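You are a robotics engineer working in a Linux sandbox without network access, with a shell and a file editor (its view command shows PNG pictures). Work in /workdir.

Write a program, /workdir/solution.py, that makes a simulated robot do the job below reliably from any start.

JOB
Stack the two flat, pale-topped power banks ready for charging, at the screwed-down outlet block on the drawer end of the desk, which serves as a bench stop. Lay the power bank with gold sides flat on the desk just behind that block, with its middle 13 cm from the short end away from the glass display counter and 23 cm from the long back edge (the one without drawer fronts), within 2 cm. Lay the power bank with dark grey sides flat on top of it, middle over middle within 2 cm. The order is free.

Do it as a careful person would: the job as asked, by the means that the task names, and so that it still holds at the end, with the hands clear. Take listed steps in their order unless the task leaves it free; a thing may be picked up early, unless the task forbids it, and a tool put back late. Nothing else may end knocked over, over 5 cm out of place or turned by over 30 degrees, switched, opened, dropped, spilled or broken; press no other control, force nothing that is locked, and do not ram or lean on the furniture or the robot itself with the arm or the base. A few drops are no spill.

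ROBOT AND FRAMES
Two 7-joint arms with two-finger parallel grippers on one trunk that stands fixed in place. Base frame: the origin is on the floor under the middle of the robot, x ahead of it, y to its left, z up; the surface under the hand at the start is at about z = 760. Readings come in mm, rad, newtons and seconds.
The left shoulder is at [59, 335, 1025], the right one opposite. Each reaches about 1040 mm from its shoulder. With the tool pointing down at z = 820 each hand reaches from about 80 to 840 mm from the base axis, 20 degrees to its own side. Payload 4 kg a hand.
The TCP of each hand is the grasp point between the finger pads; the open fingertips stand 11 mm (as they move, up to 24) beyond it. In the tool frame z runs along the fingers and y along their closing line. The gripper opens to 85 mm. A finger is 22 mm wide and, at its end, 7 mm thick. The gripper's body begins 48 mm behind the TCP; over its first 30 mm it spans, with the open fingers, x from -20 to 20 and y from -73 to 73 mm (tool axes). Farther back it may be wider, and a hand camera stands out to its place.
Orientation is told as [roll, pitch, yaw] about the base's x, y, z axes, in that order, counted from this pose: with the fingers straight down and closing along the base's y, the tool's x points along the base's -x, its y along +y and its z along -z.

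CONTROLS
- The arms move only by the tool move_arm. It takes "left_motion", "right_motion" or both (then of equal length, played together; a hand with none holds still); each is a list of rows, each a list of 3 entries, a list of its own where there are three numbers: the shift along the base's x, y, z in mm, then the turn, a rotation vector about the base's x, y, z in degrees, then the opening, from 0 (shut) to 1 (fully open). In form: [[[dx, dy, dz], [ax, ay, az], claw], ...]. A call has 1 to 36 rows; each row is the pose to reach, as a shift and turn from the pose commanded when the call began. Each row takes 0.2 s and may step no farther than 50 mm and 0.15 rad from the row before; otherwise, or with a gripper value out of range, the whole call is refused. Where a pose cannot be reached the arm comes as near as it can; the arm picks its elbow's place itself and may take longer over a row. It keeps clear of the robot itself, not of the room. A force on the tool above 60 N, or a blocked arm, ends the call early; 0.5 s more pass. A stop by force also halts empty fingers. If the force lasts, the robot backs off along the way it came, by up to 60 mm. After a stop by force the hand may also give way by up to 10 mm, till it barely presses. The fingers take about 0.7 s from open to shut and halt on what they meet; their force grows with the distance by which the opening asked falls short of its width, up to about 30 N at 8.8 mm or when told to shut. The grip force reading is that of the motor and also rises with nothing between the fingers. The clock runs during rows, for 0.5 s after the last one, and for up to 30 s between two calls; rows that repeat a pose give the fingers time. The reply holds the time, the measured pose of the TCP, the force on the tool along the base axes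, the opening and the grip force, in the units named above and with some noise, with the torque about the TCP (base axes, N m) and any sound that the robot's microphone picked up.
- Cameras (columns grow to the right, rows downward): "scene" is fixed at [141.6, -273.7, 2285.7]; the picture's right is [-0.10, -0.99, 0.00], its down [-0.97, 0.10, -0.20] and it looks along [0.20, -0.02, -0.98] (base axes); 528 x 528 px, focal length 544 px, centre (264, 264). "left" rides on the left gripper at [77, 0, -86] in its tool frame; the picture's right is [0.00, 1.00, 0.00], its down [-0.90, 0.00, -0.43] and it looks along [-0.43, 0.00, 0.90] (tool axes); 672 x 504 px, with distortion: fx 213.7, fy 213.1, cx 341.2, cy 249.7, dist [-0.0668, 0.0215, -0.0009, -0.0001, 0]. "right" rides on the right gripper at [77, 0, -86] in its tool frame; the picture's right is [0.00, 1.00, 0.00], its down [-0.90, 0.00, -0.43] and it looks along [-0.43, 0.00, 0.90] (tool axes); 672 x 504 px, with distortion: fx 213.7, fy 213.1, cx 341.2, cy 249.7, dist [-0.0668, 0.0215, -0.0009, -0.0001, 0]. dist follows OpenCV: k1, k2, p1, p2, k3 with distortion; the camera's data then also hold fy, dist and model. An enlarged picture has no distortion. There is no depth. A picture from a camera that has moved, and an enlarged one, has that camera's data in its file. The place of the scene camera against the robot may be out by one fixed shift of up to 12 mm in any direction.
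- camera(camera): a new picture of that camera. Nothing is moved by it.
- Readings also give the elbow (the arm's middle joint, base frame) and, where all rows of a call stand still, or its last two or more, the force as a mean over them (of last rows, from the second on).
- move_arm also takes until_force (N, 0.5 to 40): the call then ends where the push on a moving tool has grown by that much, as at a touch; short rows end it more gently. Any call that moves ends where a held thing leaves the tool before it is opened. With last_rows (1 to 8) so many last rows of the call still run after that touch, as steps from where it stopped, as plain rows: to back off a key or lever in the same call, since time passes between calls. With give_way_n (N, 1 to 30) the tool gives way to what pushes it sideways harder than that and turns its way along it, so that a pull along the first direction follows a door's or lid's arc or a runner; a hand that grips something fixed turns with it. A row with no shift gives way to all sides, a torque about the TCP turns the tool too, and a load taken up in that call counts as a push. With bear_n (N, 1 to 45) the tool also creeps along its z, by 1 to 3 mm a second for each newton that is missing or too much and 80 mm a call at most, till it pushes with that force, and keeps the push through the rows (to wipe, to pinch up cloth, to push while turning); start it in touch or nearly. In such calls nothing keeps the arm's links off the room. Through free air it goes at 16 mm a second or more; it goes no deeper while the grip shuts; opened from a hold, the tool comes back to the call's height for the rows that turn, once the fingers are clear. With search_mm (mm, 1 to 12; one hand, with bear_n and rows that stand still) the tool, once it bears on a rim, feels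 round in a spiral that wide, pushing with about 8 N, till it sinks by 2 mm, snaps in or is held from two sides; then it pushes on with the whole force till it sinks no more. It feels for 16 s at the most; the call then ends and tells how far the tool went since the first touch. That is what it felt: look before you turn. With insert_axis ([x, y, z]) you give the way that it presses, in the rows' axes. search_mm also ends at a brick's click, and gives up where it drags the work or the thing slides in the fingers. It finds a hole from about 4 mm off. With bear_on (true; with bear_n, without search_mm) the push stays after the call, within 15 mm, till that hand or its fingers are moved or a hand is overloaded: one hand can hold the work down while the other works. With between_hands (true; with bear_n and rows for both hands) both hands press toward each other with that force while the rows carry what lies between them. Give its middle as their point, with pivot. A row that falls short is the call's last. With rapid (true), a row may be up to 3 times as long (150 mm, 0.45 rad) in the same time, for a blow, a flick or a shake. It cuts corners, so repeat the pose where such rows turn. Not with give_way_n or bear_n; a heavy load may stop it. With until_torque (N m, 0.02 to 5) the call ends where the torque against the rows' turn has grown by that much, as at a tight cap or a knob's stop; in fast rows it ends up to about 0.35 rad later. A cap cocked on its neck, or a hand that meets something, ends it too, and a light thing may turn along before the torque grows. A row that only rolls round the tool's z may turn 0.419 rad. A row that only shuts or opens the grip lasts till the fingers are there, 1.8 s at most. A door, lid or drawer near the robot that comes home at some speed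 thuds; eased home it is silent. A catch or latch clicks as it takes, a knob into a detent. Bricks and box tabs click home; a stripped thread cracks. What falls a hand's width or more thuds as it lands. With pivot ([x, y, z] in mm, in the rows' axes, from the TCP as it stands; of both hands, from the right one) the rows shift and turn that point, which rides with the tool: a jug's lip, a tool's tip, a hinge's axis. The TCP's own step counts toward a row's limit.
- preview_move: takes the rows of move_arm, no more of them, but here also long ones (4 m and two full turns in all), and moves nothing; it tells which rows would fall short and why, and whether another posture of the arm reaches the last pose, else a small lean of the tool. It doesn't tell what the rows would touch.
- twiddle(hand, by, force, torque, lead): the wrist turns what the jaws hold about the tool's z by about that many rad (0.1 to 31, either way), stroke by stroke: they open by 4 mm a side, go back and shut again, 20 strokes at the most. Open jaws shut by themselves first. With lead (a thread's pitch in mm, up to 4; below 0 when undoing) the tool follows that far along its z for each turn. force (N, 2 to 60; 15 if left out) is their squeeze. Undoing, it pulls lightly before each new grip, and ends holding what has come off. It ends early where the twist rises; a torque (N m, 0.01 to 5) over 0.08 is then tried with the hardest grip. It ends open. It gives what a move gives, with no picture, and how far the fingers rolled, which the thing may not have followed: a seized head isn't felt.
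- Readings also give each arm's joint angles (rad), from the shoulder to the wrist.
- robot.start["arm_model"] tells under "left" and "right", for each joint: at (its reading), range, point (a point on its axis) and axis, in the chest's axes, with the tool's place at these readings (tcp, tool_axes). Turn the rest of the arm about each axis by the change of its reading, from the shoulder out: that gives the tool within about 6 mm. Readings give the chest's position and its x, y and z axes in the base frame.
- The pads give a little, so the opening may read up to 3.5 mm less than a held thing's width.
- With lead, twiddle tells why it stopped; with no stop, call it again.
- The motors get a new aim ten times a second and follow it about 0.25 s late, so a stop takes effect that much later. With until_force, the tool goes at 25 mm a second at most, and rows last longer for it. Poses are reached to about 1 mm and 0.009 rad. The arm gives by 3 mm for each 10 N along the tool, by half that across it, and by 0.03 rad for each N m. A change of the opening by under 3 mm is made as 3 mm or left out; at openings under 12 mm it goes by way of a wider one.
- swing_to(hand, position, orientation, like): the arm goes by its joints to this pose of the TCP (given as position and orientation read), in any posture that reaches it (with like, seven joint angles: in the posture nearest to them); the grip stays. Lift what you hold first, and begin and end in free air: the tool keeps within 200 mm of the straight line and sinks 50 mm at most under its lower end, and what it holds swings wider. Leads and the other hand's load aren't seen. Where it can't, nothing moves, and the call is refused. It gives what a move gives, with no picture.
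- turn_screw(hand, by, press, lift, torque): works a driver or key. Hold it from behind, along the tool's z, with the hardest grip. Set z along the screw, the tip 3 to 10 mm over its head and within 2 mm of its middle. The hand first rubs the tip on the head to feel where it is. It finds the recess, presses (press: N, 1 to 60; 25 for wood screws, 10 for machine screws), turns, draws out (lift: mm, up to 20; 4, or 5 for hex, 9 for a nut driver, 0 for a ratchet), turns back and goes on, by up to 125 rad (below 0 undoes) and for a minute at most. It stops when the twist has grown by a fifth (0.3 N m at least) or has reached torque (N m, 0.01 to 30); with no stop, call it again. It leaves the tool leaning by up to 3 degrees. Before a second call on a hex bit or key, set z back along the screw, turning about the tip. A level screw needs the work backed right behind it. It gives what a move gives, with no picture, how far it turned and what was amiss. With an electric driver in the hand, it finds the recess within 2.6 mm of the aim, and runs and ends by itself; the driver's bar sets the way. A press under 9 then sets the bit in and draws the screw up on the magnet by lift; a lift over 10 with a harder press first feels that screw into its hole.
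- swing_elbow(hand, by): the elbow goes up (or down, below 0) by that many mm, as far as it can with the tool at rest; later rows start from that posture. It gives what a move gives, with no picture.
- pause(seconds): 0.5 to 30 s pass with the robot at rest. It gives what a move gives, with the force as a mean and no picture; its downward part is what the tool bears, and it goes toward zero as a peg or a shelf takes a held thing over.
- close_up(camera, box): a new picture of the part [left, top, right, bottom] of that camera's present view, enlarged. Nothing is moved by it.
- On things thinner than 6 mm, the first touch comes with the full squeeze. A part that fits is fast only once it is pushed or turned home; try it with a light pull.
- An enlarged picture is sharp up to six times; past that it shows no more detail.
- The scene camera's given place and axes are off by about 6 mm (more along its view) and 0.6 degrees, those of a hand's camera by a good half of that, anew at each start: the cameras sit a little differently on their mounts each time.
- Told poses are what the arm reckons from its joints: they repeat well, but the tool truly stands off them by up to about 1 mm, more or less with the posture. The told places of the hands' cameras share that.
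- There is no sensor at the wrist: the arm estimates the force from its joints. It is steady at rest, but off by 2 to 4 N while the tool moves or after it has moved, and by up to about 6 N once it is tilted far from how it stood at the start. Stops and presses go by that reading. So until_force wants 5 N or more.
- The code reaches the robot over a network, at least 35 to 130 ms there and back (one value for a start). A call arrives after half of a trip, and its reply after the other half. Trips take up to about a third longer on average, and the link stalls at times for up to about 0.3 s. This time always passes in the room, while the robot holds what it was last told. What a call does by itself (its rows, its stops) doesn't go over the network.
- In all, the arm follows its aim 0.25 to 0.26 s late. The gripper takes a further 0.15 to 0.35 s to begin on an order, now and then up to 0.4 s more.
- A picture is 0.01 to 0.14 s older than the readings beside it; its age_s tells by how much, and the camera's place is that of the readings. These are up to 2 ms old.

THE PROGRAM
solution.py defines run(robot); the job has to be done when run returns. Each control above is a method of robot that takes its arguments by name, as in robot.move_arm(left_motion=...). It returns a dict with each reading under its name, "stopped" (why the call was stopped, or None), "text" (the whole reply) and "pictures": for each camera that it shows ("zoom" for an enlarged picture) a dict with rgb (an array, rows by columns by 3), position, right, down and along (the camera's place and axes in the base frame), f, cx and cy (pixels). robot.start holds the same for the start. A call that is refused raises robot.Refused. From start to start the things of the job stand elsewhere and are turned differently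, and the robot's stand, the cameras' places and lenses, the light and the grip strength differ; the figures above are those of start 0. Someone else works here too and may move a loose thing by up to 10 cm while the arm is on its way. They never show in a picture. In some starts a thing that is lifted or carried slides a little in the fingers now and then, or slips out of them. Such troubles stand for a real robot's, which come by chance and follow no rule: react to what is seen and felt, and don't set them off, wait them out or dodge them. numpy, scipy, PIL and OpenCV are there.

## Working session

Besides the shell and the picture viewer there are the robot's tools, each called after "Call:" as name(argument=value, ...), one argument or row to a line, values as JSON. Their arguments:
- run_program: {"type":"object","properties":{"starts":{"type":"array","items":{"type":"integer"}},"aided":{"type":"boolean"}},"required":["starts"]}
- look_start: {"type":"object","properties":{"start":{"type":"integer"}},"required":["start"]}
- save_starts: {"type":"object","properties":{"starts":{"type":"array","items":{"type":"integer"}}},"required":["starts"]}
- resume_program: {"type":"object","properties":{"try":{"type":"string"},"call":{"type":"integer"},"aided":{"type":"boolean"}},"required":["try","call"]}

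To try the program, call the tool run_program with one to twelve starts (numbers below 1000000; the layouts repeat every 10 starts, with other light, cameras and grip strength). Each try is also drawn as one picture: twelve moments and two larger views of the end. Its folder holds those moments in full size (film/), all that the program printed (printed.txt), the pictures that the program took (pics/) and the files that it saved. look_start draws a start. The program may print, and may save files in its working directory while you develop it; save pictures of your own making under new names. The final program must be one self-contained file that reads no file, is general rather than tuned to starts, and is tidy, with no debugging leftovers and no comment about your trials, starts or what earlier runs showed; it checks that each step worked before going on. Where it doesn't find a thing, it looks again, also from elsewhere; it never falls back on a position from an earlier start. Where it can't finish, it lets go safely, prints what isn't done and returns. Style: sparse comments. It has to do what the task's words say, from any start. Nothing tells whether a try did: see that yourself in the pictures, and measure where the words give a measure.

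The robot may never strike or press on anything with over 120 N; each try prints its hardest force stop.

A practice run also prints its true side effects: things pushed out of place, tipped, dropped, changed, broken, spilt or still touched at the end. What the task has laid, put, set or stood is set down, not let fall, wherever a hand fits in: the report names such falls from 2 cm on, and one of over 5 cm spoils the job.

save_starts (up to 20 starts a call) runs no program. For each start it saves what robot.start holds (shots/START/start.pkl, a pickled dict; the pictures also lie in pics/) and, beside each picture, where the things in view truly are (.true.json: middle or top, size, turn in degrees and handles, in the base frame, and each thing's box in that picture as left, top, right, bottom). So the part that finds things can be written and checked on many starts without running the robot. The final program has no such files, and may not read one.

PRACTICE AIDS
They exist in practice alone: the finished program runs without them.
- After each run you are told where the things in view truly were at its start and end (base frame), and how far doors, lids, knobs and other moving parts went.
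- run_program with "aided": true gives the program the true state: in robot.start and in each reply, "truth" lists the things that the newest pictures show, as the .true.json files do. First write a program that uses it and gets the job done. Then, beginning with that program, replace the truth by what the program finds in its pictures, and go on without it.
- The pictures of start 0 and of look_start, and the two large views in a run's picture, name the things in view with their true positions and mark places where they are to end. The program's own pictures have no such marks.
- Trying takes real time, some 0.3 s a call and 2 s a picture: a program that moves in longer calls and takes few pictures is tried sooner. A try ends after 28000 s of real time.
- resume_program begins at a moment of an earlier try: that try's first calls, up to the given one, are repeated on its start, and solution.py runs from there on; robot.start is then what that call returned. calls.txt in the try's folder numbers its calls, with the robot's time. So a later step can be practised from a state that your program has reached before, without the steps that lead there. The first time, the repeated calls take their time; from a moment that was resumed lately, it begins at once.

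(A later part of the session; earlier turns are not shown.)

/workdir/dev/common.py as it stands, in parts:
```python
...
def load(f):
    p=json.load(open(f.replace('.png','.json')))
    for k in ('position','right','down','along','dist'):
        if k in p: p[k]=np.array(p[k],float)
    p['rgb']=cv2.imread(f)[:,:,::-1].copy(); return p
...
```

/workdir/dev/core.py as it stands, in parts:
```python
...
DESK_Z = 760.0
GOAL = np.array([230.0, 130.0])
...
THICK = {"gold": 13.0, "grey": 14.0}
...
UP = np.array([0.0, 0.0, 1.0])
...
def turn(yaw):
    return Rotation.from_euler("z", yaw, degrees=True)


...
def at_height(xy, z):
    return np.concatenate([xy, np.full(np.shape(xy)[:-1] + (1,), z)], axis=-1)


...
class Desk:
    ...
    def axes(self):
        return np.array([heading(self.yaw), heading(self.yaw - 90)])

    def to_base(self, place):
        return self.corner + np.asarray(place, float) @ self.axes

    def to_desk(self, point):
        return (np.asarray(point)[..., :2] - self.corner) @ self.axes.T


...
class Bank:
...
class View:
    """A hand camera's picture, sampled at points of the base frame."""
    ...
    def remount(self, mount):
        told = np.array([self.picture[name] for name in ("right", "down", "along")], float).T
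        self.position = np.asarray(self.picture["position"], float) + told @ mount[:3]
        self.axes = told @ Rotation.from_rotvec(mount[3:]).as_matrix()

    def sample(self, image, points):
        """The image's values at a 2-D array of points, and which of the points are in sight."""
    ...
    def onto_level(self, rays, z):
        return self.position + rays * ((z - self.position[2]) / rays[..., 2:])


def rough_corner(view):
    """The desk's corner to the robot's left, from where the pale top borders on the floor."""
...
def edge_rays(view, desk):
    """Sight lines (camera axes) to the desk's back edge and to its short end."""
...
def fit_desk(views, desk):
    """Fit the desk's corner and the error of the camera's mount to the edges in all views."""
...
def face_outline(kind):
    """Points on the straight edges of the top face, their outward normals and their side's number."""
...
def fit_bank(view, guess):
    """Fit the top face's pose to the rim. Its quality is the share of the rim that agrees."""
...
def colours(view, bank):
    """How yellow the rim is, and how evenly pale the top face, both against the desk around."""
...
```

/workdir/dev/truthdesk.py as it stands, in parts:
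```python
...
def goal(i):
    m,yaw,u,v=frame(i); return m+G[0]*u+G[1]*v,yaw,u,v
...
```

View /workdir/runs/004_start6/pics/000_scene.png

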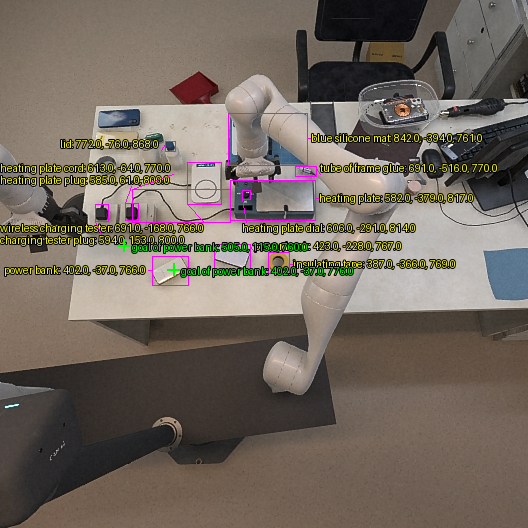

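View /workdir/runs/003_start0/film.png

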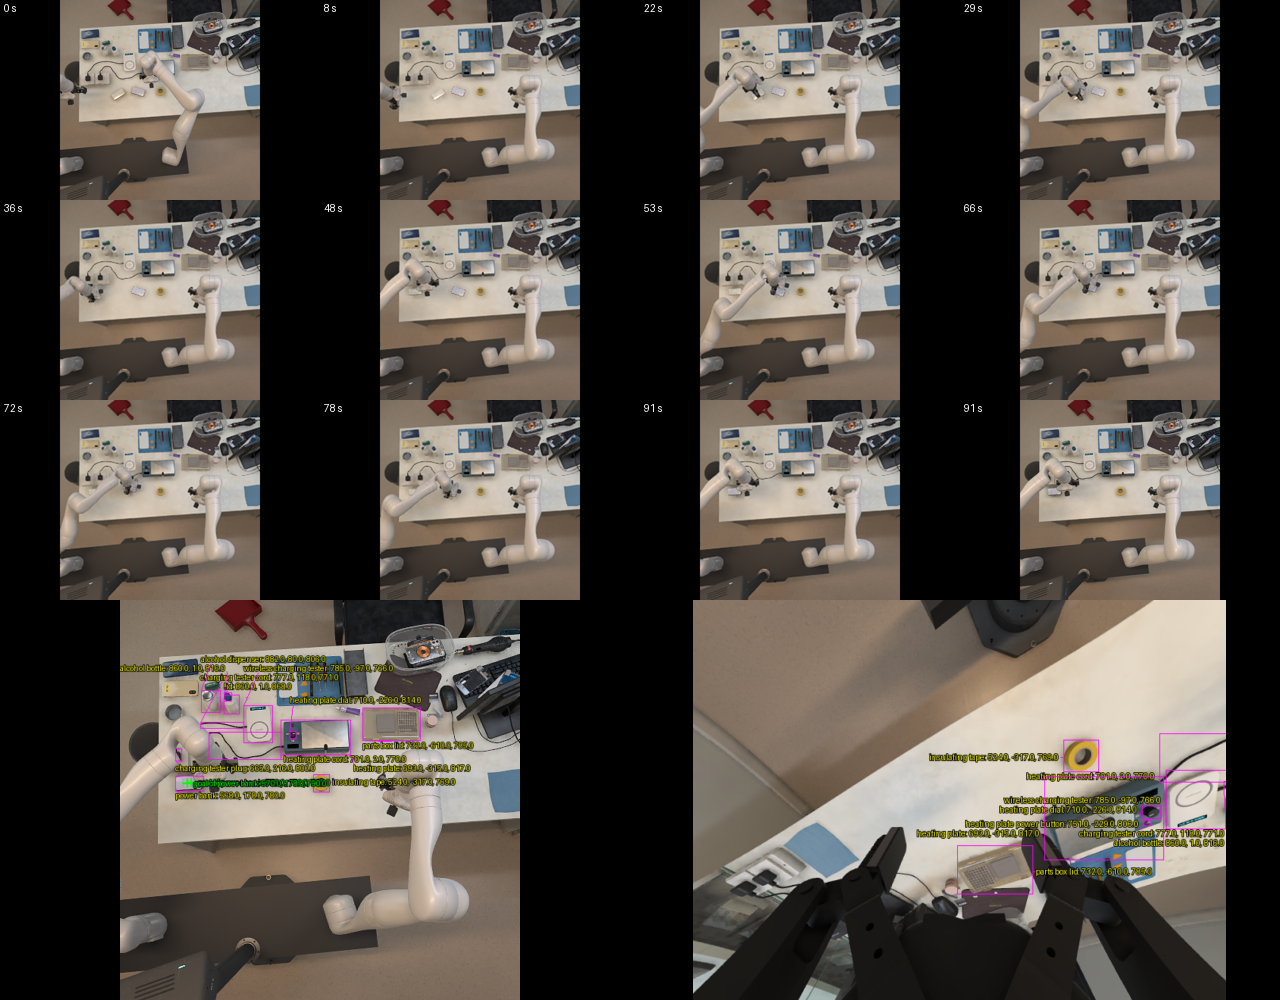

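```bash
cd /workdir; cat runs/003_start0/calls.txt | cut -c1-150 | head -90; python3 - <<'E'
import pickle
L=pickle.load(open('runs/003_start0/log.pkl','rb'))
for e in L:
    if e['name']=='camera':
        print(e['n'],e['reply'].keys()); 
        for t in e['reply']['truth']: print(t)
        break
E
nproc
```

```text
1 3.1 s move_arm
2 4.5 s move_arm
3 4.5 s camera
4 7.6 s move_arm
5 7.6 s camera
6 10.4 s move_arm
7 10.4 s camera
8 15.7 s move_arm
9 15.7 s camera
10 17.8 s move_arm
11 21.7 s move_arm
12 21.8 s camera
13 23.0 s move_arm
14 23.0 s camera
15 24.6 s move_arm
16 25.4 s move_arm
17 29.5 s move_arm
18 30.2 s move_arm
19 32.3 s move_arm
20 32.3 s camera
21 33.5 s move_arm
22 33.6 s camera
23 35.9 s move_arm
24 36.0 s camera
25 37.2 s move_arm
26 37.2 s camera
27 40.5 s move_arm
28 41.8 s move_arm
29 43.2 s move_arm
30 44.3 s move_arm
31 44.3 s camera
32 47.6 s move_arm
33 47.7 s camera
34 50.3 s move_arm
35 52.8 s move_arm
36 52.9 s camera
37 54.1 s move_arm
38 54.2 s camera
39 55.0 s move_arm
40 55.1 s camera
41 56.5 s move_arm
42 57.2 s move_arm
43 59.8 s move_arm
44 59.8 s camera
45 62.0 s move_arm
46 64.5 s move_arm
47 64.5 s camera
48 65.9 s move_arm
49 65.9 s camera
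50 67.4 s move_arm
51 68.2 s move_arm
52 72.5 s move_arm
53 73.2 s move_arm
54 75.2 s move_arm
55 75.2 s camera
56 76.4 s move_arm
57 76.4 s camera
58 77.6 s move_arm
59 79.7 s move_arm
60 79.8 s camera
61 82.0 s move_arm
62 82.0 s camera
63 84.5 s move_arm
64 85.9 s move_arm
65 87.2 s move_arm
66 88.2 s move_arm
67 88.2 s camera
68 91.4 s move_arm
69 91.5 s camera
3 dict_keys(['stopped', 'text', 'taken', 'truth'])
{'name': 'power bank', 'centre': [532.0, 4.0, 766.0], 'size': [100.0, 50.0, 13.0], 'yaw': 119.0, 'tilt': 0, 'foot_top_z': [760.0, 773.0]}
{'name': "desk's far strip", 'top': [472.0, -366.0, 760.0], 'size': [1160.0, 250.0], 'yaw': 89.0}
{'name': 'power bank', 'centre': [540.0, -148.0, 767.0], 'size': [100.0, 54.0, 14.0], 'yaw': 69.0, 'tilt': 0, 'foot_top_z': [760.0, 774.0]}
{'name': 'heating plate plug', 'centre': [663.0, 124.0, 800.0], 'size': [34.0, 36.0, 43.0], 'yaw': 89.0, 'tilt': 0, 'foot_top_z': [778.0, 821.0]}
{'name': 'charging tester plug', 'centre': [665.0, 216.0, 800.0], 'size': [34.0, 36.0, 43.0], 'yaw': 89.0, 'tilt': 0, 'foot_top_z': [778.0, 821.0]}
{'name': 'insulating tape', 'centre': [524.0, -317.0, 769.0], 'size': [62.0, 62.0, 19.0], 'yaw': 89.0, 'tilt': 0, 'foot_top_z': [760.0, 779.0]}
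{'name': 'heating plate cord', 'centre': [701.0, 2.0, 770.0], 'corners': [[681.0, -174.0, 774.0], [681.0, -174.0, 774.0], [765.0, 97.0, 766.0], [693.0, 123.0, 811.0]], 'top_z': 813.0}
{'name': 'parts box lid', 'centre': [732.0, -610.0, 785.0], 'handles': [[790.0, -676.0, 782.0]], 'moves': 'turns', 'axis': [-0.1, -0.99, 0.0], 'pivot': [668.0, -603.0, 782.0], 'now': -0.0, 'shut_open': [0.0, 115.0]}
{'name': 'pack of thermal pads', 'centre': [740.0, -591.0, 771.0], 'corners': [[701.0, -622.0, 772.0], [774.0, -627.0, 770.0], [778.0, -559.0, 772.0], [706.0, -554.0, 770.0]], 'top_z': 778.0}
{'name': 'yellowed parts box', 'centre': [732.0, -610.0, 771.0], 'size': [220.0, 125.0, 22.0], 'yaw': 84.0, 'tilt': 0, 'foot_top_z': [760.0, 782.0]}
{'name': 'heating plate', 'centre': [693.0, -315.0, 817.0], 'size': [250.0, 141.0, 113.0], 'yaw': 87.0, 'tilt': 0, 'foot_top_z': [760.0, 873.0]}
{'name': 'screw sorter', 'centre': [734.0, -676.0, 771.0], 'size': [72.0, 90.0, 15.0], 'yaw': 84.0, 'tilt': 0, 'foot_top_z': [764.0, 779.0]}
2
```

```bash
cd /workdir; cat > dev/data.py <<'E'
import pickle,glob,numpy as np,sys
sys.path.insert(0,'/workdir/dev')
def views(pattern='runs/003_start*'):
    for d in sorted(glob.glob('/workdir/'+pattern)):
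        try: L=pickle.load(open(d+'/log.pkl','rb'))
        except FileNotFoundError: continue
        last=None
        for e in L:
            r=e['reply']
            if 'left_position' in r: last=r
            if e['name']=='camera' and 'left' in e['pics']:
                B={('gold' if t['size'][1]==50 else 'grey'):t for t in r.get('truth',[]) if t['name']=='power bank'}
                held=last['left_grasp_force']>10 and 40<last['left_opening']<60
                yield dict(run=d.split('/')[-1],n=e['n'],pic=e['pics']['left'],mount=L[-1]['mount'],truth=B,hand=last,held=held)
E
cat > /tmp/f1.py <<'E'
import sys; sys.path.insert(0,'/workdir/dev')
from core import *; from data import views
import collections
rows=[]
for v in views():
    if v['held']: continue
    z=v['hand']['left_position'][2]
    if z>1050 or abs(z-940)<3: continue
    view=View(v['pic'],v['mount'])
    for k,t in v['truth'].items():
        if t['tilt']>2: continue
        c=np.array(t['centre'])
        if k=='gold' and 'grey' in v['truth'] and np.linalg.norm(c[:2]-v['truth']['grey']['centre'][:2])<70: continue
        d=np.linalg.norm(c[:2]-v['hand']['left_position'][:2])
        if z<1000 and d>110: continue
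        g=Bank(k,at_height(c[:2],t['foot_top_z'][1]),turn(t['yaw']).as_matrix())
        b=fit_bank(view,g); y,p=colours(view,b)
        rows.append((v['run'][-1],v['n'],k,round(z),round(d),b.quality,y,p,b.top[2]-t['foot_top_z'][1],b.tilt,*(b.xy-c[:2])))
for r in rows: print('%s #%3d %s z%4d d%3d q%.2f y%.2f p%.2f dz%5.1f t%.1f dxy %.1f %.1f'%r)
E
python3 /tmp/f1.py > /tmp/f1.txt; wc -l /tmp/f1.txt; sort -k1,1 -s /tmp/f1.txt | grep -E '^(9|4|6) ' | head -110
```

```text
162 /tmp/f1.txt
4 # 10 gold z1010 d 22 q1.00 y0.29 p1.00 dz -3.8 t0.6 dxy -0.0 -1.0
4 # 10 grey z1010 d153 q1.00 y0.04 p0.93 dz -3.7 t1.0 dxy -2.3 -1.2
4 # 13 gold z 904 d  1 q1.00 y0.18 p0.96 dz -4.7 t2.7 dxy 0.5 0.4
4 # 15 gold z 830 d  2 q1.00 y0.17 p0.90 dz -4.3 t2.0 dxy 0.3 0.4
4 # 19 gold z1010 d 23 q1.00 y0.30 p1.00 dz -4.1 t0.3 dxy -0.0 -0.9
4 # 19 grey z1010 d152 q1.00 y0.04 p0.93 dz -3.8 t0.9 dxy -2.1 -1.0
4 # 22 gold z 904 d  0 q1.00 y0.18 p0.95 dz -4.4 t1.9 dxy 0.3 0.2
4 # 24 gold z 830 d  2 q1.00 y0.20 p0.91 dz -3.9 t1.8 dxy 0.4 0.5
4 # 42 gold z 905 d  3 q1.00 y0.17 p0.90 dz -3.7 t2.7 dxy 0.6 -0.5
4 # 44 gold z1009 d175 q0.97 y0.29 p1.10 dz  0.1 t0.6 dxy 0.2 -2.5
4 # 44 grey z1009 d154 q1.00 y0.04 p0.93 dz -5.1 t0.4 dxy -1.9 -1.3
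4 # 47 grey z 904 d  3 q1.00 y0.02 p0.94 dz -5.4 t2.3 dxy 0.1 0.2
4 # 49 grey z 831 d  1 q1.00 y0.05 p0.92 dz -5.0 t2.2 dxy 0.4 0.6
4 # 66 grey z 905 d  2 q1.00 y-0.05 p0.92 dz -5.0 t2.6 dxy 0.9 0.4
4 # 68 grey z1009 d175 q1.00 y0.07 p1.25 dz -1.4 t0.5 dxy 1.1 -1.8
6 # 10 gold z1010 d 48 q1.00 y0.21 p1.04 dz -3.8 t4.6 dxy 0.6 0.9
6 # 10 grey z1010 d178 q1.00 y0.01 p0.99 dz -3.2 t0.8 dxy -1.5 1.6
6 # 13 gold z 906 d  2 q1.00 y0.28 p1.00 dz -3.4 t0.3 dxy 0.9 1.1
6 # 15 gold z 829 d 54 q1.00 y0.31 p0.89 dz -4.7 t1.9 dxy -0.3 2.8
6 # 19 gold z1010 d106 q1.00 y0.18 p1.02 dz -5.9 t2.2 dxy -0.2 0.5
6 # 19 grey z1010 d178 q1.00 y0.02 p0.99 dz -1.3 t1.6 dxy -1.8 2.1
6 # 22 gold z 904 d  1 q1.00 y0.20 p0.95 dz -2.8 t1.3 dxy 1.0 0.7
6 # 24 gold z 831 d  1 q0.97 y0.18 p0.92 dz -3.4 t1.7 dxy 0.8 1.2
6 # 41 gold z 904 d  2 q1.00 y0.14 p0.95 dz -2.7 t0.7 dxy 0.8 -0.2
6 # 43 gold z1010 d175 q1.00 y0.29 p1.10 dz -1.4 t2.2 dxy 2.4 -2.4
6 # 43 grey z1010 d178 q1.00 y0.01 p0.99 dz -3.5 t0.6 dxy -2.3 1.1
6 # 46 grey z 904 d  2 q1.00 y0.00 p0.95 dz -6.5 t3.5 dxy 2.5 1.5
6 # 48 grey z 830 d  3 q1.00 y0.02 p0.94 dz -6.2 t1.6 dxy 1.8 2.6
6 # 61 gold z1010 d175 q1.00 y0.29 p1.14 dz -0.1 t3.5 dxy 2.0 -3.6
6 # 61 grey z1010 d 39 q1.00 y0.01 p1.01 dz -3.5 t0.9 dxy 0.3 -0.8
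6 # 64 grey z 904 d  1 q1.00 y-0.07 p0.98 dz -6.7 t2.2 dxy 1.2 1.5
6 # 66 grey z 830 d  2 q1.00 y0.03 p0.98 dz -6.0 t1.0 dxy 0.6 2.6
6 # 82 gold z1009 d176 q0.68 y0.27 p0.79 dz  2.5 t2.4 dxy 0.5 -5.3
6 # 84 gold z1010 d177 q0.72 y0.27 p0.78 dz  1.1 t1.4 dxy 1.3 -4.5
9 # 10 gold z1010 d 19 q1.00 y0.26 p0.99 dz  5.4 t0.8 dxy -1.1 -1.8
9 # 10 grey z1010 d172 q1.00 y0.03 p0.95 dz  5.1 t1.0 dxy -1.7 -2.3
9 # 13 gold z 905 d  3 q1.00 y0.23 p0.99 dz  5.2 t1.7 dxy 2.2 -0.4
9 # 15 gold z 830 d  3 q1.00 y0.23 p0.93 dz  5.6 t2.0 dxy 2.4 -0.3
9 # 29 gold z1010 d 94 q1.00 y0.25 p1.02 dz  3.2 t3.2 dxy 0.4 -1.1
9 # 29 grey z1010 d172 q1.00 y0.03 p0.95 dz  5.6 t0.6 dxy -1.8 -2.3
9 # 32 gold z 905 d  2 q1.00 y0.19 p0.99 dz  4.5 t3.7 dxy 1.4 -0.8
9 # 34 gold z 830 d  1 q1.00 y0.19 p0.91 dz  4.8 t2.0 dxy 2.0 -0.8
9 # 41 gold z1010 d 53 q1.00 y0.28 p1.03 dz  6.7 t3.8 dxy -0.9 -2.7
9 # 41 grey z1010 d171 q1.00 y0.03 p0.95 dz  7.1 t0.0 dxy -2.6 -1.4
9 # 44 gold z 905 d  3 q1.00 y0.17 p0.97 dz  4.3 t3.3 dxy 2.6 -1.6
9 # 46 gold z1009 d 53 q1.00 y0.25 p1.02 dz  6.3 t4.1 dxy -0.4 -2.2
9 # 46 grey z1009 d171 q1.00 y0.03 p0.95 dz  5.8 t0.4 dxy -1.9 -1.5
9 # 49 gold z 905 d  2 q1.00 y0.18 p0.98 dz  3.9 t2.9 dxy 2.5 -1.3
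9 # 51 gold z 830 d  2 q1.00 y0.19 p0.90 dz  5.8 t1.7 dxy 2.1 -2.0
9 # 59 gold z 810 d  1 q0.62 y0.25 p0.81 dz  8.3 t3.9 dxy 1.3 -0.8
9 # 64 gold z1010 d 50 q1.00 y0.26 p1.01 dz  6.8 t3.7 dxy -0.2 -1.6
9 # 64 grey z1010 d171 q1.00 y0.02 p0.95 dz  5.5 t0.7 dxy -1.5 -1.0
9 # 67 gold z 905 d  2 q1.00 y0.22 p0.99 dz  4.3 t3.5 dxy 2.1 -0.6
9 # 69 gold z 830 d  2 q1.00 y0.20 p0.90 dz  5.5 t1.8 dxy 2.2 -1.2
9 # 82 gold z1009 d 82 q1.00 y0.26 p1.02 dz  4.3 t5.0 dxy 0.3 -1.9
9 # 82 grey z1009 d171 q1.00 y0.03 p0.95 dz  5.6 t0.6 dxy -1.8 -1.8
9 # 85 gold z 906 d  2 q1.00 y0.16 p0.97 dz  4.2 t4.2 dxy 2.5 -0.8
```

```bash
cd /workdir; python3 dev/summ.py runs/003_start*; awk '{k=$0~/gold/?"gold":"grey"; match($0,/ y-?[0-9.]+/); print k, substr($0,RSTART+2,RLENGTH-2)}' /tmp/f1.txt | sort -k1,1 -k2,2g | awk '{a[$1]=a[$1]" "$2} END{for(k in a) print k,a[k]}'
cat > /tmp/m1.py <<'E'
import sys; sys.path.insert(0,'/workdir/dev')
from data import views; import cv2,numpy as np
want=[('003_start0',22),('003_start0',60),('003_start0',62),('003_start0',67),('003_start0',69),('003_start6',82)]
ims=[v['pic']['rgb'] for v in views() if (v['run'],v['n']) in want]
im=np.vstack([np.hstack(ims[i:i+2]) for i in range(0,6,2)])
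cv2.imwrite('/tmp/m1.png',im[:,:,::-1])
E
python3 /tmp/m1.py
```

```text
runs/003_start0
   go#20(1,-15,t0) go#22(2,-16,t1) go#24(1,-16,t1) go#26(2,-16,t1) MOVED grey#38 [22. 33.  0.] hand z 831.1 MOVED grey#40 [16. 25.  0.] hand z 829.6 gr#55(0,-14,t0) gr#57(-0,-14,t0) gr#60(-0,-14,t0) go#62(-1,-43,t0) gr#62(-1,-15,t0)
runs/003_start1
   go#20(2,-15,t0) go#22(1,-15,t0) go#24(1,-15,t0) go#26(1,-16,t0) gr#44(-0,-14,t0) gr#46(-0,-15,t1) gr#49(-1,-15,t0) go#51(0,-43,t0) gr#51(-1,-15,t0)
runs/003_start2
   go#21(1,-15,t0) go#23(2,-15,t1) go#25(2,-15,t0) go#27(0,-14,t1) gr#45(-0,-14,t0) gr#47(-1,-15,t0) SLIP#48 gr#63(1,-14,t0) gr#65(1,-14,t0) gr#67(0,-14,t0) go#69(-0,-43,t0) gr#69(1,-14,t0)
runs/003_start3
   go#21(2,-15,t0) go#23(1,-16,t0) go#25(2,-15,t1) go#27(2,-16,t0) gr#45(1,-14,t0) gr#47(1,-15,t0) gr#49(1,-14,t0) go#51(2,-43,t0) gr#51(1,-15,t0)
runs/003_start4
   go#30(2,-15,t0) go#32(2,-15,t0) go#35(2,-15,t0) go#37(3,-15,t1) gr#55(2,-15,t0) gr#57(1,-15,t1) gr#59(2,-15,t1) go#61(2,-43,t0) gr#61(2,-15,t0)
runs/003_start5
   go#20(1,-15,t0) go#22(-0,-15,t0) go#24(1,-15,t0) go#26(1,-15,t0) gr#44(1,-14,t0) gr#46(1,-13,t0) gr#48(1,-13,t0) go#50(1,-42,t0) gr#50(1,-14,t0)
runs/003_start6
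   MOVED gold#15 [-29. -46.   1.] hand z 829.0 MOVED gold#19 [-15. -25.  -1.] hand z 1009.8 go#30(1,-15,t0) go#32(1,-16,t0) go#34(3,-15,t0) go#36(1,-15,t0) gr#54(-3,-13,t0) gr#56(-3,-13,t0) SLIP#57 gr#72(-2,-14,t0) gr#74(-3,-14,t0) gr#77(-2,-14,t0) SLIP#78 SLIP#79
runs/003_start7
   go#21(2,-14,t0) go#23(2,-15,t1) go#25(2,-15,t0) go#27(2,-14,t0) gr#45(1,-14,t0) SLIP#48 gr#63(1,-14,t0) gr#65(-0,-15,t0) gr#67(1,-14,t0) go#69(0,-42,t0) gr#69(0,-14,t0)
runs/003_start8
   MOVED gold#15 [ 45. -22.   0.] hand z 830.1 MOVED gold#19 [18. -9.  0.] hand z 1010.0 go#30(1,-15,t0) SLIP#31 go#46(1,-14,t0) SLIP#47 go#62(-2,-15,t0) go#64(-2,-16,t0) go#66(-1,-18,t1) go#68(-1,-18,t1) SLIP#69 gr#86(-1,-14,t0) SLIP#87 gr#102(-2,-14,t0) gr#104(-2,-14,t0) SLIP#105
runs/003_start9
   go#21(2,-15,t0) go#23(2,-16,t0) SLIP#25 MOVED gold#41 [-21. -51.   0.] hand z 1009.6 go#57(2,-15,t0) SLIP#60 go#75(1,-16,t0) go#77(1,-17,t0) SLIP#78
gold  0.14 0.14 0.15 0.15 0.16 0.16 0.16 0.17 0.17 0.17 0.18 0.18 0.18 0.18 0.18 0.19 0.19 0.19 0.19 0.19 0.20 0.20 0.20 0.20 0.20 0.20 0.20 0.20 0.21 0.21 0.22 0.22 0.23 0.23 0.23 0.23 0.23 0.23 0.24 0.24 0.24 0.24 0.25 0.25 0.25 0.25 0.25 0.25 0.25 0.25 0.26 0.26 0.26 0.26 0.26 0.26 0.27 0.27 0.27 0.27 0.27 0.28 0.28 0.28 0.29 0.29 0.29 0.29 0.29 0.29 0.29 0.30 0.31 0.31 0.31 0.31 0.32 0.32 0.32 0.32 0.33 0.35 0.36 0.36
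grey  -0.07 -0.07 -0.07 -0.07 -0.06 -0.06 -0.05 -0.05 -0.05 -0.04 -0.04 -0.04 -0.03 -0.03 -0.03 -0.02 -0.02 -0.02 -0.01 -0.01 -0.01 -0.01 -0.01 -0.01 -0.01 -0.01 -0.00 -0.00 -0.00 0.00 0.01 0.01 0.01 0.01 0.01 0.01 0.01 0.01 0.02 0.02 0.02 0.02 0.02 0.02 0.02 0.02 0.02 0.02 0.02 0.02 0.03 0.03 0.03 0.03 0.03 0.03 0.03 0.03 0.03 0.03 0.03 0.03 0.03 0.04 0.04 0.04 0.04 0.04 0.05 0.07 0.07 0.07 0.07 0.07 0.08 0.08 0.08 0.10
```

View /tmp/m1.png

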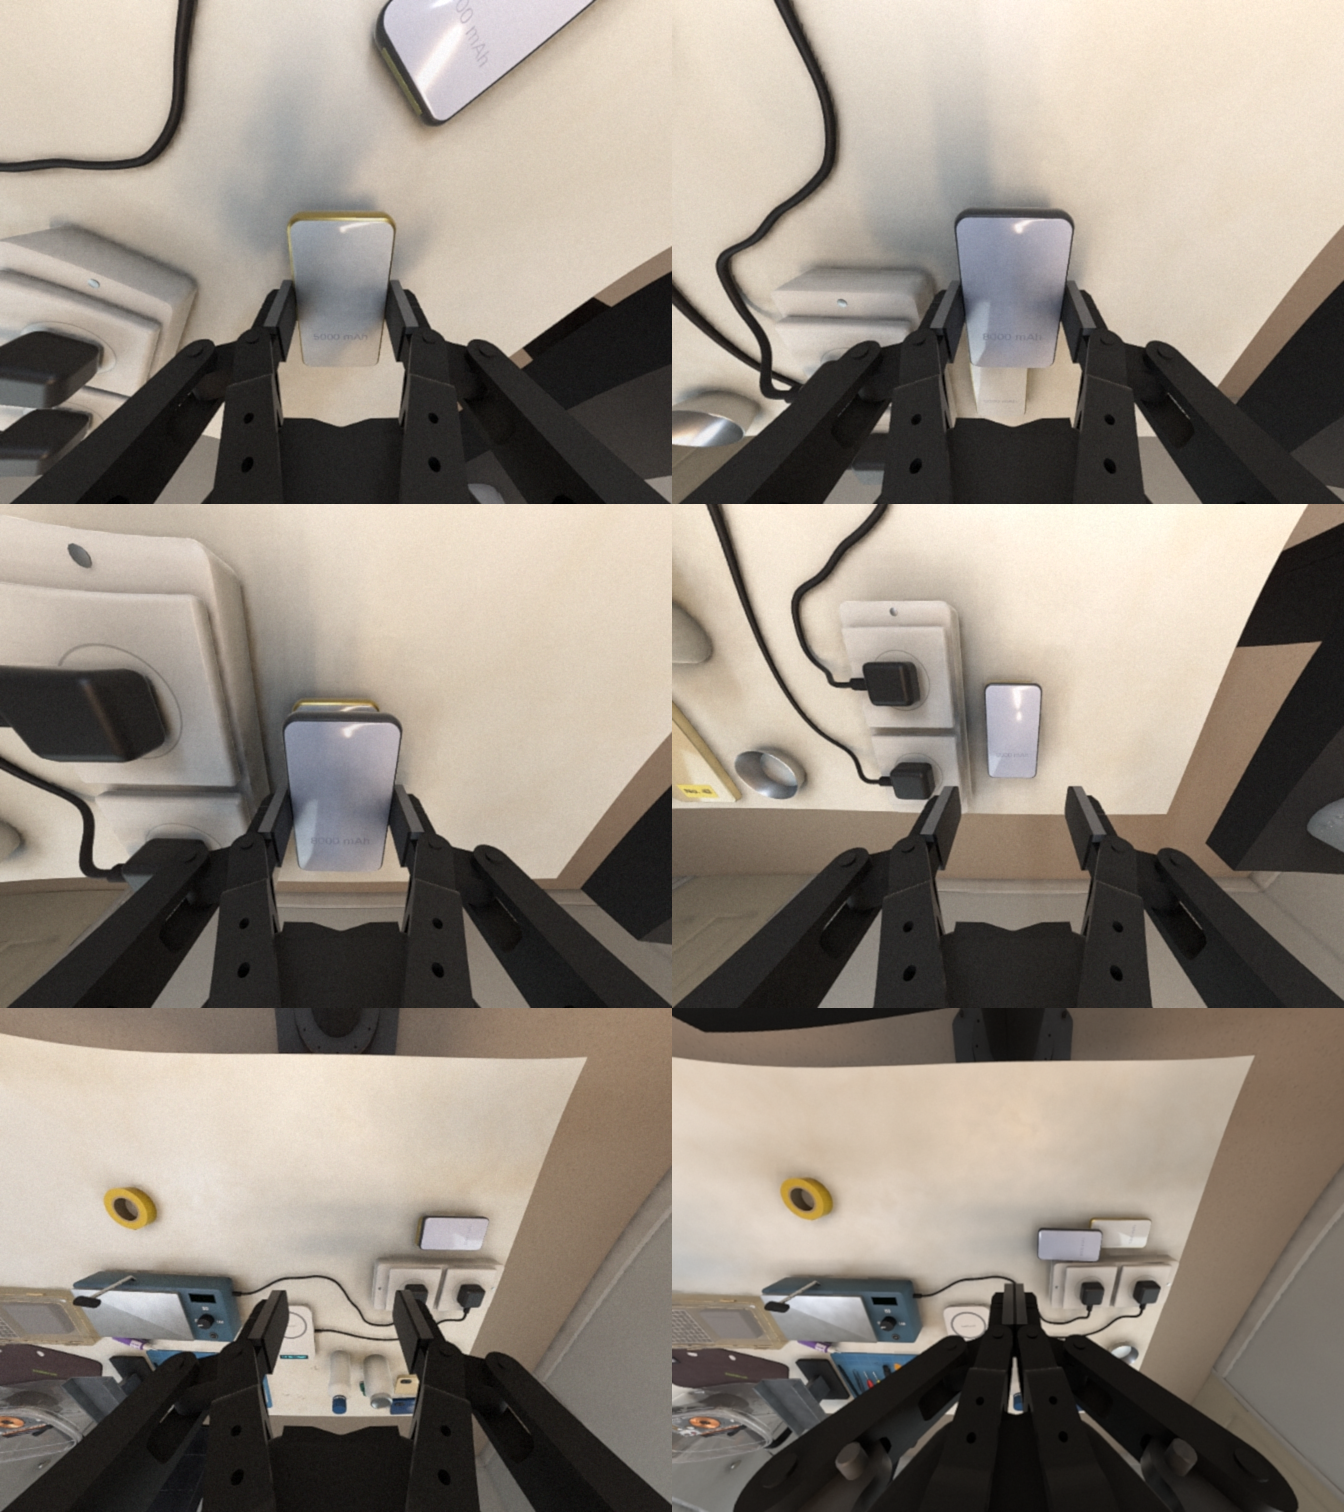

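```bash
cd /workdir; cat > /tmp/s1.py <<'E'
import sys,pickle,glob; sys.path.insert(0,'/workdir/dev')
import numpy as np; from truthdesk import goal
for d in sorted(glob.glob(sys.argv[1])):
    L=pickle.load(open(d+'/log.pkl','rb')); g,yaw,u,v=goal(int(d.split('start')[1]))
    D=lambda p:(np.array([(np.array(p[:2])-g)@u+230,(np.array(p[:2])-g)@v+130])).round().tolist()
    pend=None;last=None
    for e in L:
        r=e['reply']
        if r['stopped'] and 'left the tool' in r['stopped']:
            print(d[-7:],e['n'],'t',r['clock'],'hand',D(r['left_position']),r['left_position'][2],'yaw',round(np.degrees(r['left_orientation'][2])-yaw),'open',r['left_opening'],r['left_grasp_force']); pend=True
        if pend and e['name']=='camera':
            print('      ',e['n'],[(('gold' if t['size'][1]==50 else 'grey'),D(t['centre']),t['centre'][2],round(t['yaw']-yaw),t['tilt']) for t in r['truth'] if t['name']=='power bank']); pend=None
E
python3 /tmp/s1.py 'runs/003*'; grep -n -A12 '#76 ' runs/003_start6/printed.txt | cut -c1-220; python3 - <<'E'
import pickle
L=pickle.load(open('/workdir/runs/003_start6/log.pkl','rb'))
print(L[77]['reply']['text'])
E
```

```text
_start2 48 t 72.4 hand [114.0, 378.0] 808.7 yaw 78 open 0.0 12.3
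       52 [('gold', [226.0, 130.0], 766.0, 90, 0), ('grey', [80.0, 416.0], 767.0, 72, 0)]
_start6 57 t 86.5 hand [219.0, 248.0] 805.9 yaw 89 open 0.0 7.9
       61 [('gold', [226.0, 131.0], 766.0, 90, 0), ('grey', [216.0, 273.0], 767.0, 88, 0)]
_start6 78 t 115.9 hand [225.0, 184.0] 811.6 yaw 89 open 0.0 32.9
_start6 79 t 116.8 hand [225.0, 185.0] 830.6 yaw 89 open 0.0 33.6
       82 [('gold', [226.0, 130.0], 766.0, 90, 0), ('grey', [241.0, 213.0], 775.0, 91, 9)]
_start7 48 t 67.8 hand [134.0, 450.0] 808.7 yaw 70 open 0.0 1.7
       52 [('gold', [224.0, 130.0], 766.0, 90, 0), ('grey', [131.0, 454.0], 767.0, 69, 0)]
_start8 31 t 46.7 hand [105.0, 341.0] 808.2 yaw 123 open 38.8 1.1
       35 [('gold', [105.0, 335.0], 766.0, 126, 0), ('grey', [56.0, 458.0], 767.0, 70, 0)]
_start8 47 t 71.9 hand [105.0, 337.0] 808.4 yaw 126 open 32.8 1.1
       51 [('gold', [110.0, 334.0], 766.0, 130, 0), ('grey', [56.0, 458.0], 767.0, 70, 0)]
_start8 69 t 103.0 hand [224.0, 132.0] 797.3 yaw 90 open 39.2 0.0
       73 [('gold', [225.0, 132.0], 766.0, 91, 0), ('grey', [56.0, 458.0], 767.0, 70, 0)]
_start8 87 t 127.7 hand [55.0, 457.0] 808.2 yaw 70 open 4.8 1.8
       91 [('gold', [225.0, 132.0], 766.0, 91, 0), ('grey', [57.0, 459.0], 767.0, 70, 0)]
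_start8 105 t 152.3 hand [148.0, 337.0] 808.1 yaw 82 open 19.2 2.4
_start9 25 t 37.4 hand [183.0, 152.0] 808.7 yaw 93 open 22.4 1.7
       29 [('gold', [184.0, 204.0], 766.0, 105, 0), ('grey', [209.0, 468.0], 767.0, 70, 0)]
_start9 60 t 89.4 hand [163.0, 251.0] 809.6 yaw 103 open 0.0 25.2
       64 [('gold', [162.0, 256.0], 766.0, 102, 0), ('grey', [209.0, 468.0], 767.0, 70, 0)]
_start9 78 t 114.0 hand [175.0, 173.0] 809.6 yaw 94 open 11.2 2.1
       82 [('gold', [165.0, 220.0], 766.0, 96, 0), ('grey', [209.0, 468.0], 767.0, 70, 0)]
92:  #76 t=113.3 move l [483.3, -1.8, 807.3] yaw 84 F[0.8, -1.0, -1.8] o=54.1 g=44.2  
93-  #77 camera {'gold': ([501.0, 115.0, 766.0], 84.0, 0, [760.0, 773.0]), 'grey': ([483.0, -4.0, 793.0], 85.0, 0, [786.0, 801.0])}
94-  #78 t=115.9 move l [494.6, 61.9, 811.6] yaw 84 F[1.0, 0.2, 1.8] o=0.0 g=32.9 stopped in row 5 (left hand): the held thing left the tool; the commanded p 
95-Looking again: the left hand did not get to its place (stopped in row 5 (left hand): the held thing left the tool; the commanded pose is now the measured one).
96-  #79 t=116.8 move l [494.5, 61.3, 830.6] yaw 84 F[0.6, -0.7, -0.7] o=0.0 g=33.6 stopped in row 2 (left hand): the held thing left the tool; the commanded p 
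97-  #80 t=118.0 move l [494.6, 61.1, 905.5] yaw 84 F[0.1, -0.2, 0.3] o=0.0 g=33.5  
98-  #81 t=121.3 move l [447.9, -51.3, 1009.1] yaw -6 F[0.0, -0.1, 0.5] o=0.0 g=33.5  
99-  #82 camera {'gold': ([501.0, 116.0, 766.0], 84.0, 0, [760.0, 773.0]), 'grey': ([508.0, 32.0, 775.0], 85.0, 9, [760.0, 790.0])}
100-     found {'grey': ([509.4, 29.7], 83.9, 'raised 6.3 tilt 7.4 q 1.00')}
101-  #83 t=123.0 move l [447.0, -52.7, 1010.5] yaw -6 F[0.2, 0.4, 0.2] o=0.0 g=33.6  
102-  #84 camera {'gold': ([501.0, 116.0, 766.0], 84.0, 0, [760.0, 773.0]), 'grey': ([508.0, 32.0, 775.0], 85.0, 9, [760.0, 790.0])}
103-     found {'grey': ([510.7, 30.4], 84.9, 'raised 3.9 tilt 10.5 q 1.00')}
clock: 115.9
left_position: [494.6, 61.9, 811.6]
left_orientation: [-0.005, -0.003, 1.463]
left_wrist_force: [1.0, 0.2, 1.8]
left_torque: [-0.08, 0.1, 0.08]
left_opening: 0.0
left_grasp_force: 32.9
left_joint angles: [0.312, 0.78, -0.401, 1.585, 0.382, 0.853, 0.815]
left_elbow: [341.9, 244.9, 1326.1]
right_position: [399.3, -540.4, 1040.5]
right_orientation: [0.002, -0.004, -0.529]
right_wrist_force: [-1.7, -2.4, -0.9]
right_torque: [0.41, -0.16, -0.05]
right_opening: 85.1
right_grasp_force: 0.1
right_joint angles: [-1.393, 0.527, -1.316, 1.588, 0.515, 1.424, 2.649]
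right_elbow: [85.8, -535.1, 1392.1]
left joints allow a turn about the tool's z of: [2.793, -5.061]
chest position: [-0.1, -0.0, 1024.8]
chest axes: [[1.0, 0.0, 0.0], [0.0, 1.0, 0.0], [0.0, 0.0, 1.0]]
stopped in row 5 (left hand): the held thing left the tool; the commanded pose is now the measured one
```

```bash
cd /workdir; cat > /tmp/f2.py <<'E'
import sys; sys.path.insert(0,'/workdir/dev')
from core import *; from data import views
F={'gold':[],'grey':[]}
for v in views():
    if v['held']: continue
    z=v['hand']['left_position'][2]
    view=View(v['pic'],v['mount'])
    for k,t in v['truth'].items():
        c=np.array(t['centre'])
        if t['tilt']>2: continue
        if k=='gold' and 'grey' in v['truth'] and np.linalg.norm(c[:2]-v['truth']['grey']['centre'][:2])<100: continue
        d=np.linalg.norm(c[:2]-v['hand']['left_position'][:2])
        if d>330: continue
        g=Bank(k,at_height(c[:2],t['foot_top_z'][1]),turn(t['yaw']).as_matrix())
        bank=fit_bank(view,g)
        if bank.quality<0.75: continue
        points, normals, _ = face_outline(bank.kind)
        steps = np.arange(0, 20, 0.5)
        rgb, seen = view.sample(view.rgb, bank.top + (points[:, None] + steps[:, None] * normals[:, None]) @ bank.axes[:, :2].T)
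        seen=seen.all(1)
        if seen.sum()<10: continue
        desk = np.median(rgb[seen, -8:], axis=(0, 1))
        band = rgb[seen, :10] / np.maximum(desk, 1)
        rim = band[np.arange(len(band)), band[..., 2].argmin(axis=1)]
        yellow = (rim[:, :2].mean(axis=1) - rim[:, 2]) / np.maximum(1 - rim[:, 2], 0.3)
        yb=band[...,:2].mean(2)-band[...,2]
        ymax=yb.max(1)
        F[k].append((np.percentile(yellow,70),np.percentile(yellow,80),np.percentile(yellow,90),yellow.mean(),np.percentile(ymax,90),np.percentile(rim[:,0],15),np.percentile(yellow,90)+.3*np.percentile(rim[:,0],15)))
for k in F:
    a=np.array(F[k]); print(k,len(a)); print(np.percentile(a,[0,2,10,50,90,98,100],axis=0).round(2))
E
python3 /tmp/f2.py
```

```text
gold 100
[[0.14 0.17 0.19 0.07 0.09 0.45 0.37]
 [0.15 0.17 0.19 0.08 0.09 0.48 0.38]
 [0.16 0.19 0.24 0.12 0.12 0.52 0.42]
 [0.23 0.27 0.33 0.17 0.17 0.62 0.51]
 [0.31 0.33 0.39 0.22 0.24 0.68 0.58]
 [0.36 0.38 0.41 0.24 0.27 0.7  0.6 ]
 [0.39 0.41 0.44 0.3  0.3  0.71 0.64]]
grey 103
[[-0.07 -0.06 -0.05 -0.13  0.02  0.21  0.05]
 [-0.07 -0.05 -0.03 -0.1   0.02  0.23  0.07]
 [-0.03 -0.02 -0.   -0.09  0.04  0.27  0.09]
 [ 0.02  0.03  0.04 -0.05  0.06  0.32  0.14]
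 [ 0.05  0.07  0.1   0.01  0.1   0.4   0.21]
 [ 0.08  0.09  0.12  0.03  0.12  0.44  0.23]
 [ 0.1   0.12  0.17  0.06  0.15  0.47  0.29]]
```

```bash
cd /workdir; cat >> /tmp/f2.py <<'E'
G,Y=np.array(F['gold']),np.array(F['grey'])
for col in (0,1,2,3):
  for w in (0,.3,.5,.7,1,1.5):
    g,y=G[:,col]+w*G[:,5],Y[:,col]+w*Y[:,5]
    print(col,w,'gold min %.2f grey max %.2f  gap/sd %.1f  d\' %.1f'%(g.min(),y.max(),(g.min()-y.max())/(g.std()+y.std())*2,(g.mean()-y.mean())/(g.std()+y.std())*2))
E
python3 /tmp/f2.py | tail -24
```

```text
0 0 gold min 0.14 grey max 0.10  gap/sd 0.7  d' 4.8
0 0.3 gold min 0.29 grey max 0.21  gap/sd 1.5  d' 6.1
0 0.5 gold min 0.39 grey max 0.29  gap/sd 1.8  d' 6.5
0 0.7 gold min 0.49 grey max 0.36  gap/sd 1.9  d' 6.7
0 1 gold min 0.63 grey max 0.48  gap/sd 2.0  d' 6.6
0 1.5 gold min 0.87 grey max 0.68  gap/sd 1.9  d' 6.4
1 0 gold min 0.17 grey max 0.12  gap/sd 1.1  d' 5.2
1 0.3 gold min 0.32 grey max 0.23  gap/sd 1.9  d' 6.5
1 0.5 gold min 0.43 grey max 0.31  gap/sd 2.1  d' 6.8
1 0.7 gold min 0.53 grey max 0.39  gap/sd 2.3  d' 6.9
1 1 gold min 0.67 grey max 0.50  gap/sd 2.3  d' 6.9
1 1.5 gold min 0.90 grey max 0.70  gap/sd 2.0  d' 6.6
2 0 gold min 0.19 grey max 0.17  gap/sd 0.4  d' 5.7
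2 0.3 gold min 0.37 grey max 0.29  gap/sd 1.7  d' 7.2
2 0.5 gold min 0.49 grey max 0.36  gap/sd 2.3  d' 7.6
2 0.7 gold min 0.60 grey max 0.44  gap/sd 2.6  d' 7.8
2 1 gold min 0.75 grey max 0.56  gap/sd 2.6  d' 7.7
2 1.5 gold min 0.97 grey max 0.75  gap/sd 2.3  d' 7.3
3 0 gold min 0.07 grey max 0.06  gap/sd 0.1  d' 5.3
3 0.3 gold min 0.24 grey max 0.18  gap/sd 1.5  d' 7.0
3 0.5 gold min 0.36 grey max 0.26  gap/sd 2.1  d' 7.6
3 0.7 gold min 0.46 grey max 0.34  gap/sd 2.3  d' 7.7
3 1 gold min 0.61 grey max 0.45  gap/sd 2.3  d' 7.5
3 1.5 gold min 0.84 grey max 0.65  gap/sd 2.1  d' 7.0
```

```bash
cd /workdir; cat > /tmp/f3.py <<'E'
import sys,time; sys.path.insert(0,'/workdir/dev')
from core import *; from data import views as allviews; from truthdesk import goal
def fit2(views, desk, marks, spread, wz):
    rays = [edge_rays(view, desk) for view in views]
    def misses(x):
        guess, out = Desk(x[:2], x[2]), []
        for view, edges in zip(views, rays):
            view.remount(x[3:])
            out += [guess.to_desk(view.onto_level(edge @ view.axes.T, DESK_Z))[:, i] for i, edge in enumerate(edges)]
        m=[(v.position+v.axes@l)[2]-DESK_Z for v,l in marks]
        return np.concatenate(out+[np.repeat(m,wz)])
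    fit = least_squares(lambda x: np.r_[misses(x), 0.5 * x[3:] / spread], np.r_[desk.corner, desk.yaw, np.zeros(6)], loss="soft_l1", x_scale="jac")
    return Desk(fit.x[:2], fit.x[2]), fit.x[3:]
for s in range(10):
    V=list(allviews(f'runs/003_start{s}'))
    vs=[View(v['pic'],np.zeros(6)) for v in V[:4]]
    d0=rough_corner(vs[0]); g,yaw,u,v=goal(s)
    marks=[]
    for vw,e in ((vs[3],V[3]),):
        for k,t in e['truth'].items():
            b=fit_bank(vw,Bank(k,at_height(np.array(t['centre'][:2]),t['foot_top_z'][1]),turn(t['yaw']).as_matrix()))
            marks.append((vw,(b.top-UP*THICK[k]-vw.position)@vw.axes))
    line=f'{s} '
    for n,mk,sp,wz in ((3,[],[1.5]*3+[.003]*3,0),(4,[],[1.5]*3+[.003]*3,0),(4,marks,[1.5,1.5,3]+[.003]*3,10),(4,marks,[1.5,1.5,3]+[.001]*3,30)):
        d,m=fit2(vs[:n],d0,mk,np.array(sp),wz)
        e=d.to_base(GOAL)-g
        dz=[];dxy=[]
        for w in V[4:]:
            z=w['hand']['left_position'][2]
            if w['held'] or z>950: continue
            for k,t in w['truth'].items():
                c=np.array(t['centre'])
                if t['foot_top_z'][0]>761 or t['tilt']>1 or np.linalg.norm(c[:2]-w['hand']['left_position'][:2])>20: continue
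                b=fit_bank(View(w['pic'],m),Bank(k,at_height(c[:2],t['foot_top_z'][1]),turn(t['yaw']).as_matrix()))
                if b.quality>.9: dz.append(b.raised); dxy.append(np.linalg.norm(b.xy-c[:2]))
        line+='| e %4.1f %4.1f y%5.2f dz%4.1f xy%3.1f '%(e@u,e@v,d.yaw-yaw,np.mean(dz),np.mean(dxy))
    print(line, m[:3].round(1))
E
python3 /tmp/f3.py
```

```text
0 | e -2.9 -4.3 y 0.85 dz 4.5 xy1.3 | e -0.9 -0.1 y 0.12 dz-1.1 xy0.8 | e -1.2 -0.5 y 0.14 dz-0.5 xy0.8 | e -1.2 -0.6 y 0.11 dz-0.2 xy0.8  [-0.5 -1.   6.4]
1 | e -0.4 -1.6 y 0.39 dz-0.9 xy1.2 | e  1.3  1.6 y-0.25 dz-5.0 xy1.7 | e  0.1  0.1 y-0.15 dz-2.1 xy1.3 | e -0.4 -0.7 y-0.10 dz-0.9 xy1.3  [-0.5 -0.4 -6.5]
2 | e  0.0  1.2 y-0.13 dz-3.6 xy1.9 | e  0.1  1.4 y-0.16 dz-3.9 xy1.9 | e -0.1  1.0 y-0.12 dz-3.2 xy2.0 | e -0.3  1.0 y-0.10 dz-3.0 xy2.0  [-2.  -2.5 -6.3]
3 | e  0.2  1.8 y-0.34 dz 2.5 xy1.8 | e -0.1  1.3 y-0.15 dz-2.2 xy0.7 | e -0.4  1.0 y-0.13 dz-1.4 xy0.7 | e -0.6  0.8 y-0.10 dz-1.0 xy0.8  [0.  3.2 9.1]
4 | e  0.6  2.2 y-0.53 dz-4.5 xy0.6 | e -0.8 -0.1 y 0.02 dz-2.1 xy0.7 | e -1.3 -0.9 y 0.07 dz-1.0 xy0.9 | e -1.4 -1.0 y 0.08 dz-0.8 xy0.9  [ 2.   1.3 -5.8]
5 | e  0.4  1.2 y 0.02 dz-1.9 xy0.8 | e  0.2  1.2 y-0.05 dz-1.7 xy0.8 | e -0.2  0.7 y-0.03 dz-0.7 xy1.0 | e -0.4  0.6 y-0.01 dz-0.2 xy1.2  [ 0.1  3.8 -1.2]
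6 | e  1.5  2.7 y-0.73 dz-4.7 xy1.9 | e  0.2 -0.3 y 0.26 dz-2.3 xy1.7 | e -0.1 -0.6 y 0.28 dz-1.8 xy1.7 | e -0.1 -0.6 y 0.25 dz-1.7 xy1.7  [-0.6 -0.2  0.1]
7 | e -0.0  1.7 y-0.49 dz-3.9 xy1.0 | e -0.7 -0.1 y 0.07 dz-2.8 xy1.2 | e -1.5 -1.0 y 0.14 dz-1.1 xy1.4 | e -1.6 -1.1 y 0.13 dz-0.8 xy1.4  [ 0.2  5.  -3.6]
8 | e  0.1  1.9 y-0.18 dz-5.1 xy1.4 | e -1.1  0.2 y 0.03 dz-2.3 xy1.5 | e -1.1  0.1 y 0.05 dz-2.1 xy1.5 | e -1.2  0.1 y 0.07 dz-1.9 xy1.6  [ 0.7 -0.4  3.1]
9 | e -1.8 -1.8 y-0.18 dz 4.8 xy2.5 | e  0.7  1.8 y-0.58 dz-0.9 xy2.5 | e  0.5  1.6 y-0.55 dz-0.5 xy2.4 | e  0.4  1.4 y-0.50 dz-0.5 xy2.4  [-2.5 -0.5  0.2]
```

```bash
cd /workdir; cat > /tmp/f4.py <<'E'
import sys,time; sys.path.insert(0,'/workdir/dev')
import core
from core import *; from data import views as allviews; from truthdesk import goal
import collections
R=collections.defaultdict(list)
for s in range(10):
    V=list(allviews(f'runs/003_start{s}'))
    vs=[View(v['pic'],np.zeros(6)) for v in V[:4]]
    d,m=fit_desk(vs,rough_corner(vs[0]))
    for w in V[3:]:
        z=w['hand']['left_position'][2]
        if w['held']: continue
        for k,t in w['truth'].items():
            c=np.array(t['centre'])
            if t['tilt']>1 or (z<950 and np.linalg.norm(c[:2]-w['hand']['left_position'][:2])>20): continue
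            b=fit_bank(View(w['pic'],m),Bank(k,at_height(c[:2],t['foot_top_z'][1]),turn(t['yaw']).as_matrix()))
            if b.quality>.9: R[k,int(round(z/25)*25), 'goal' if d.to_desk(c)[1]<150 else ''].append((b.top[2]-t['foot_top_z'][1],b.tilt))
for k in sorted(R):
    a=np.array(R[k]); print(k,len(a),'dz mean %.1f sd %.1f min %.1f max %.1f tilt mean %.1f max %.1f'%(a[:,0].mean(),a[:,0].std(),a[:,0].min(),a[:,0].max(),a[:,1].mean(),a[:,1].max()))
E
python3 /tmp/f4.py
```

```text
('gold', 825, '') 16 dz mean -1.5 sd 1.3 min -4.4 max 0.3 tilt mean 1.8 max 2.6
('gold', 900, '') 20 dz mean -1.7 sd 1.0 min -4.1 max 0.0 tilt mean 2.4 max 4.4
('gold', 900, 'goal') 9 dz mean -1.8 sd 1.3 min -4.2 max -0.3 tilt mean 2.6 max 3.6
('gold', 1000, '') 20 dz mean -1.0 sd 1.6 min -5.8 max 1.7 tilt mean 3.1 max 6.2
('gold', 1000, 'goal') 14 dz mean -0.3 sd 1.8 min -3.6 max 2.1 tilt mean 2.0 max 3.5
('grey', 800, '') 1 dz mean -1.9 sd 0.0 min -1.9 max -1.9 tilt mean 1.2 max 1.2
('grey', 825, '') 13 dz mean -3.1 sd 1.4 min -6.6 max 0.2 tilt mean 1.5 max 2.2
('grey', 900, '') 14 dz mean -3.8 sd 0.8 min -5.8 max -3.0 tilt mean 2.3 max 3.6
('grey', 900, 'goal') 7 dz mean -3.4 sd 1.1 min -5.9 max -2.5 tilt mean 2.0 max 2.7
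('grey', 1000, '') 34 dz mean -1.8 sd 1.6 min -5.1 max 1.5 tilt mean 1.2 max 2.4
('grey', 1000, 'goal') 7 dz mean -0.4 sd 2.2 min -4.3 max 2.8 tilt mean 1.1 max 1.8
```

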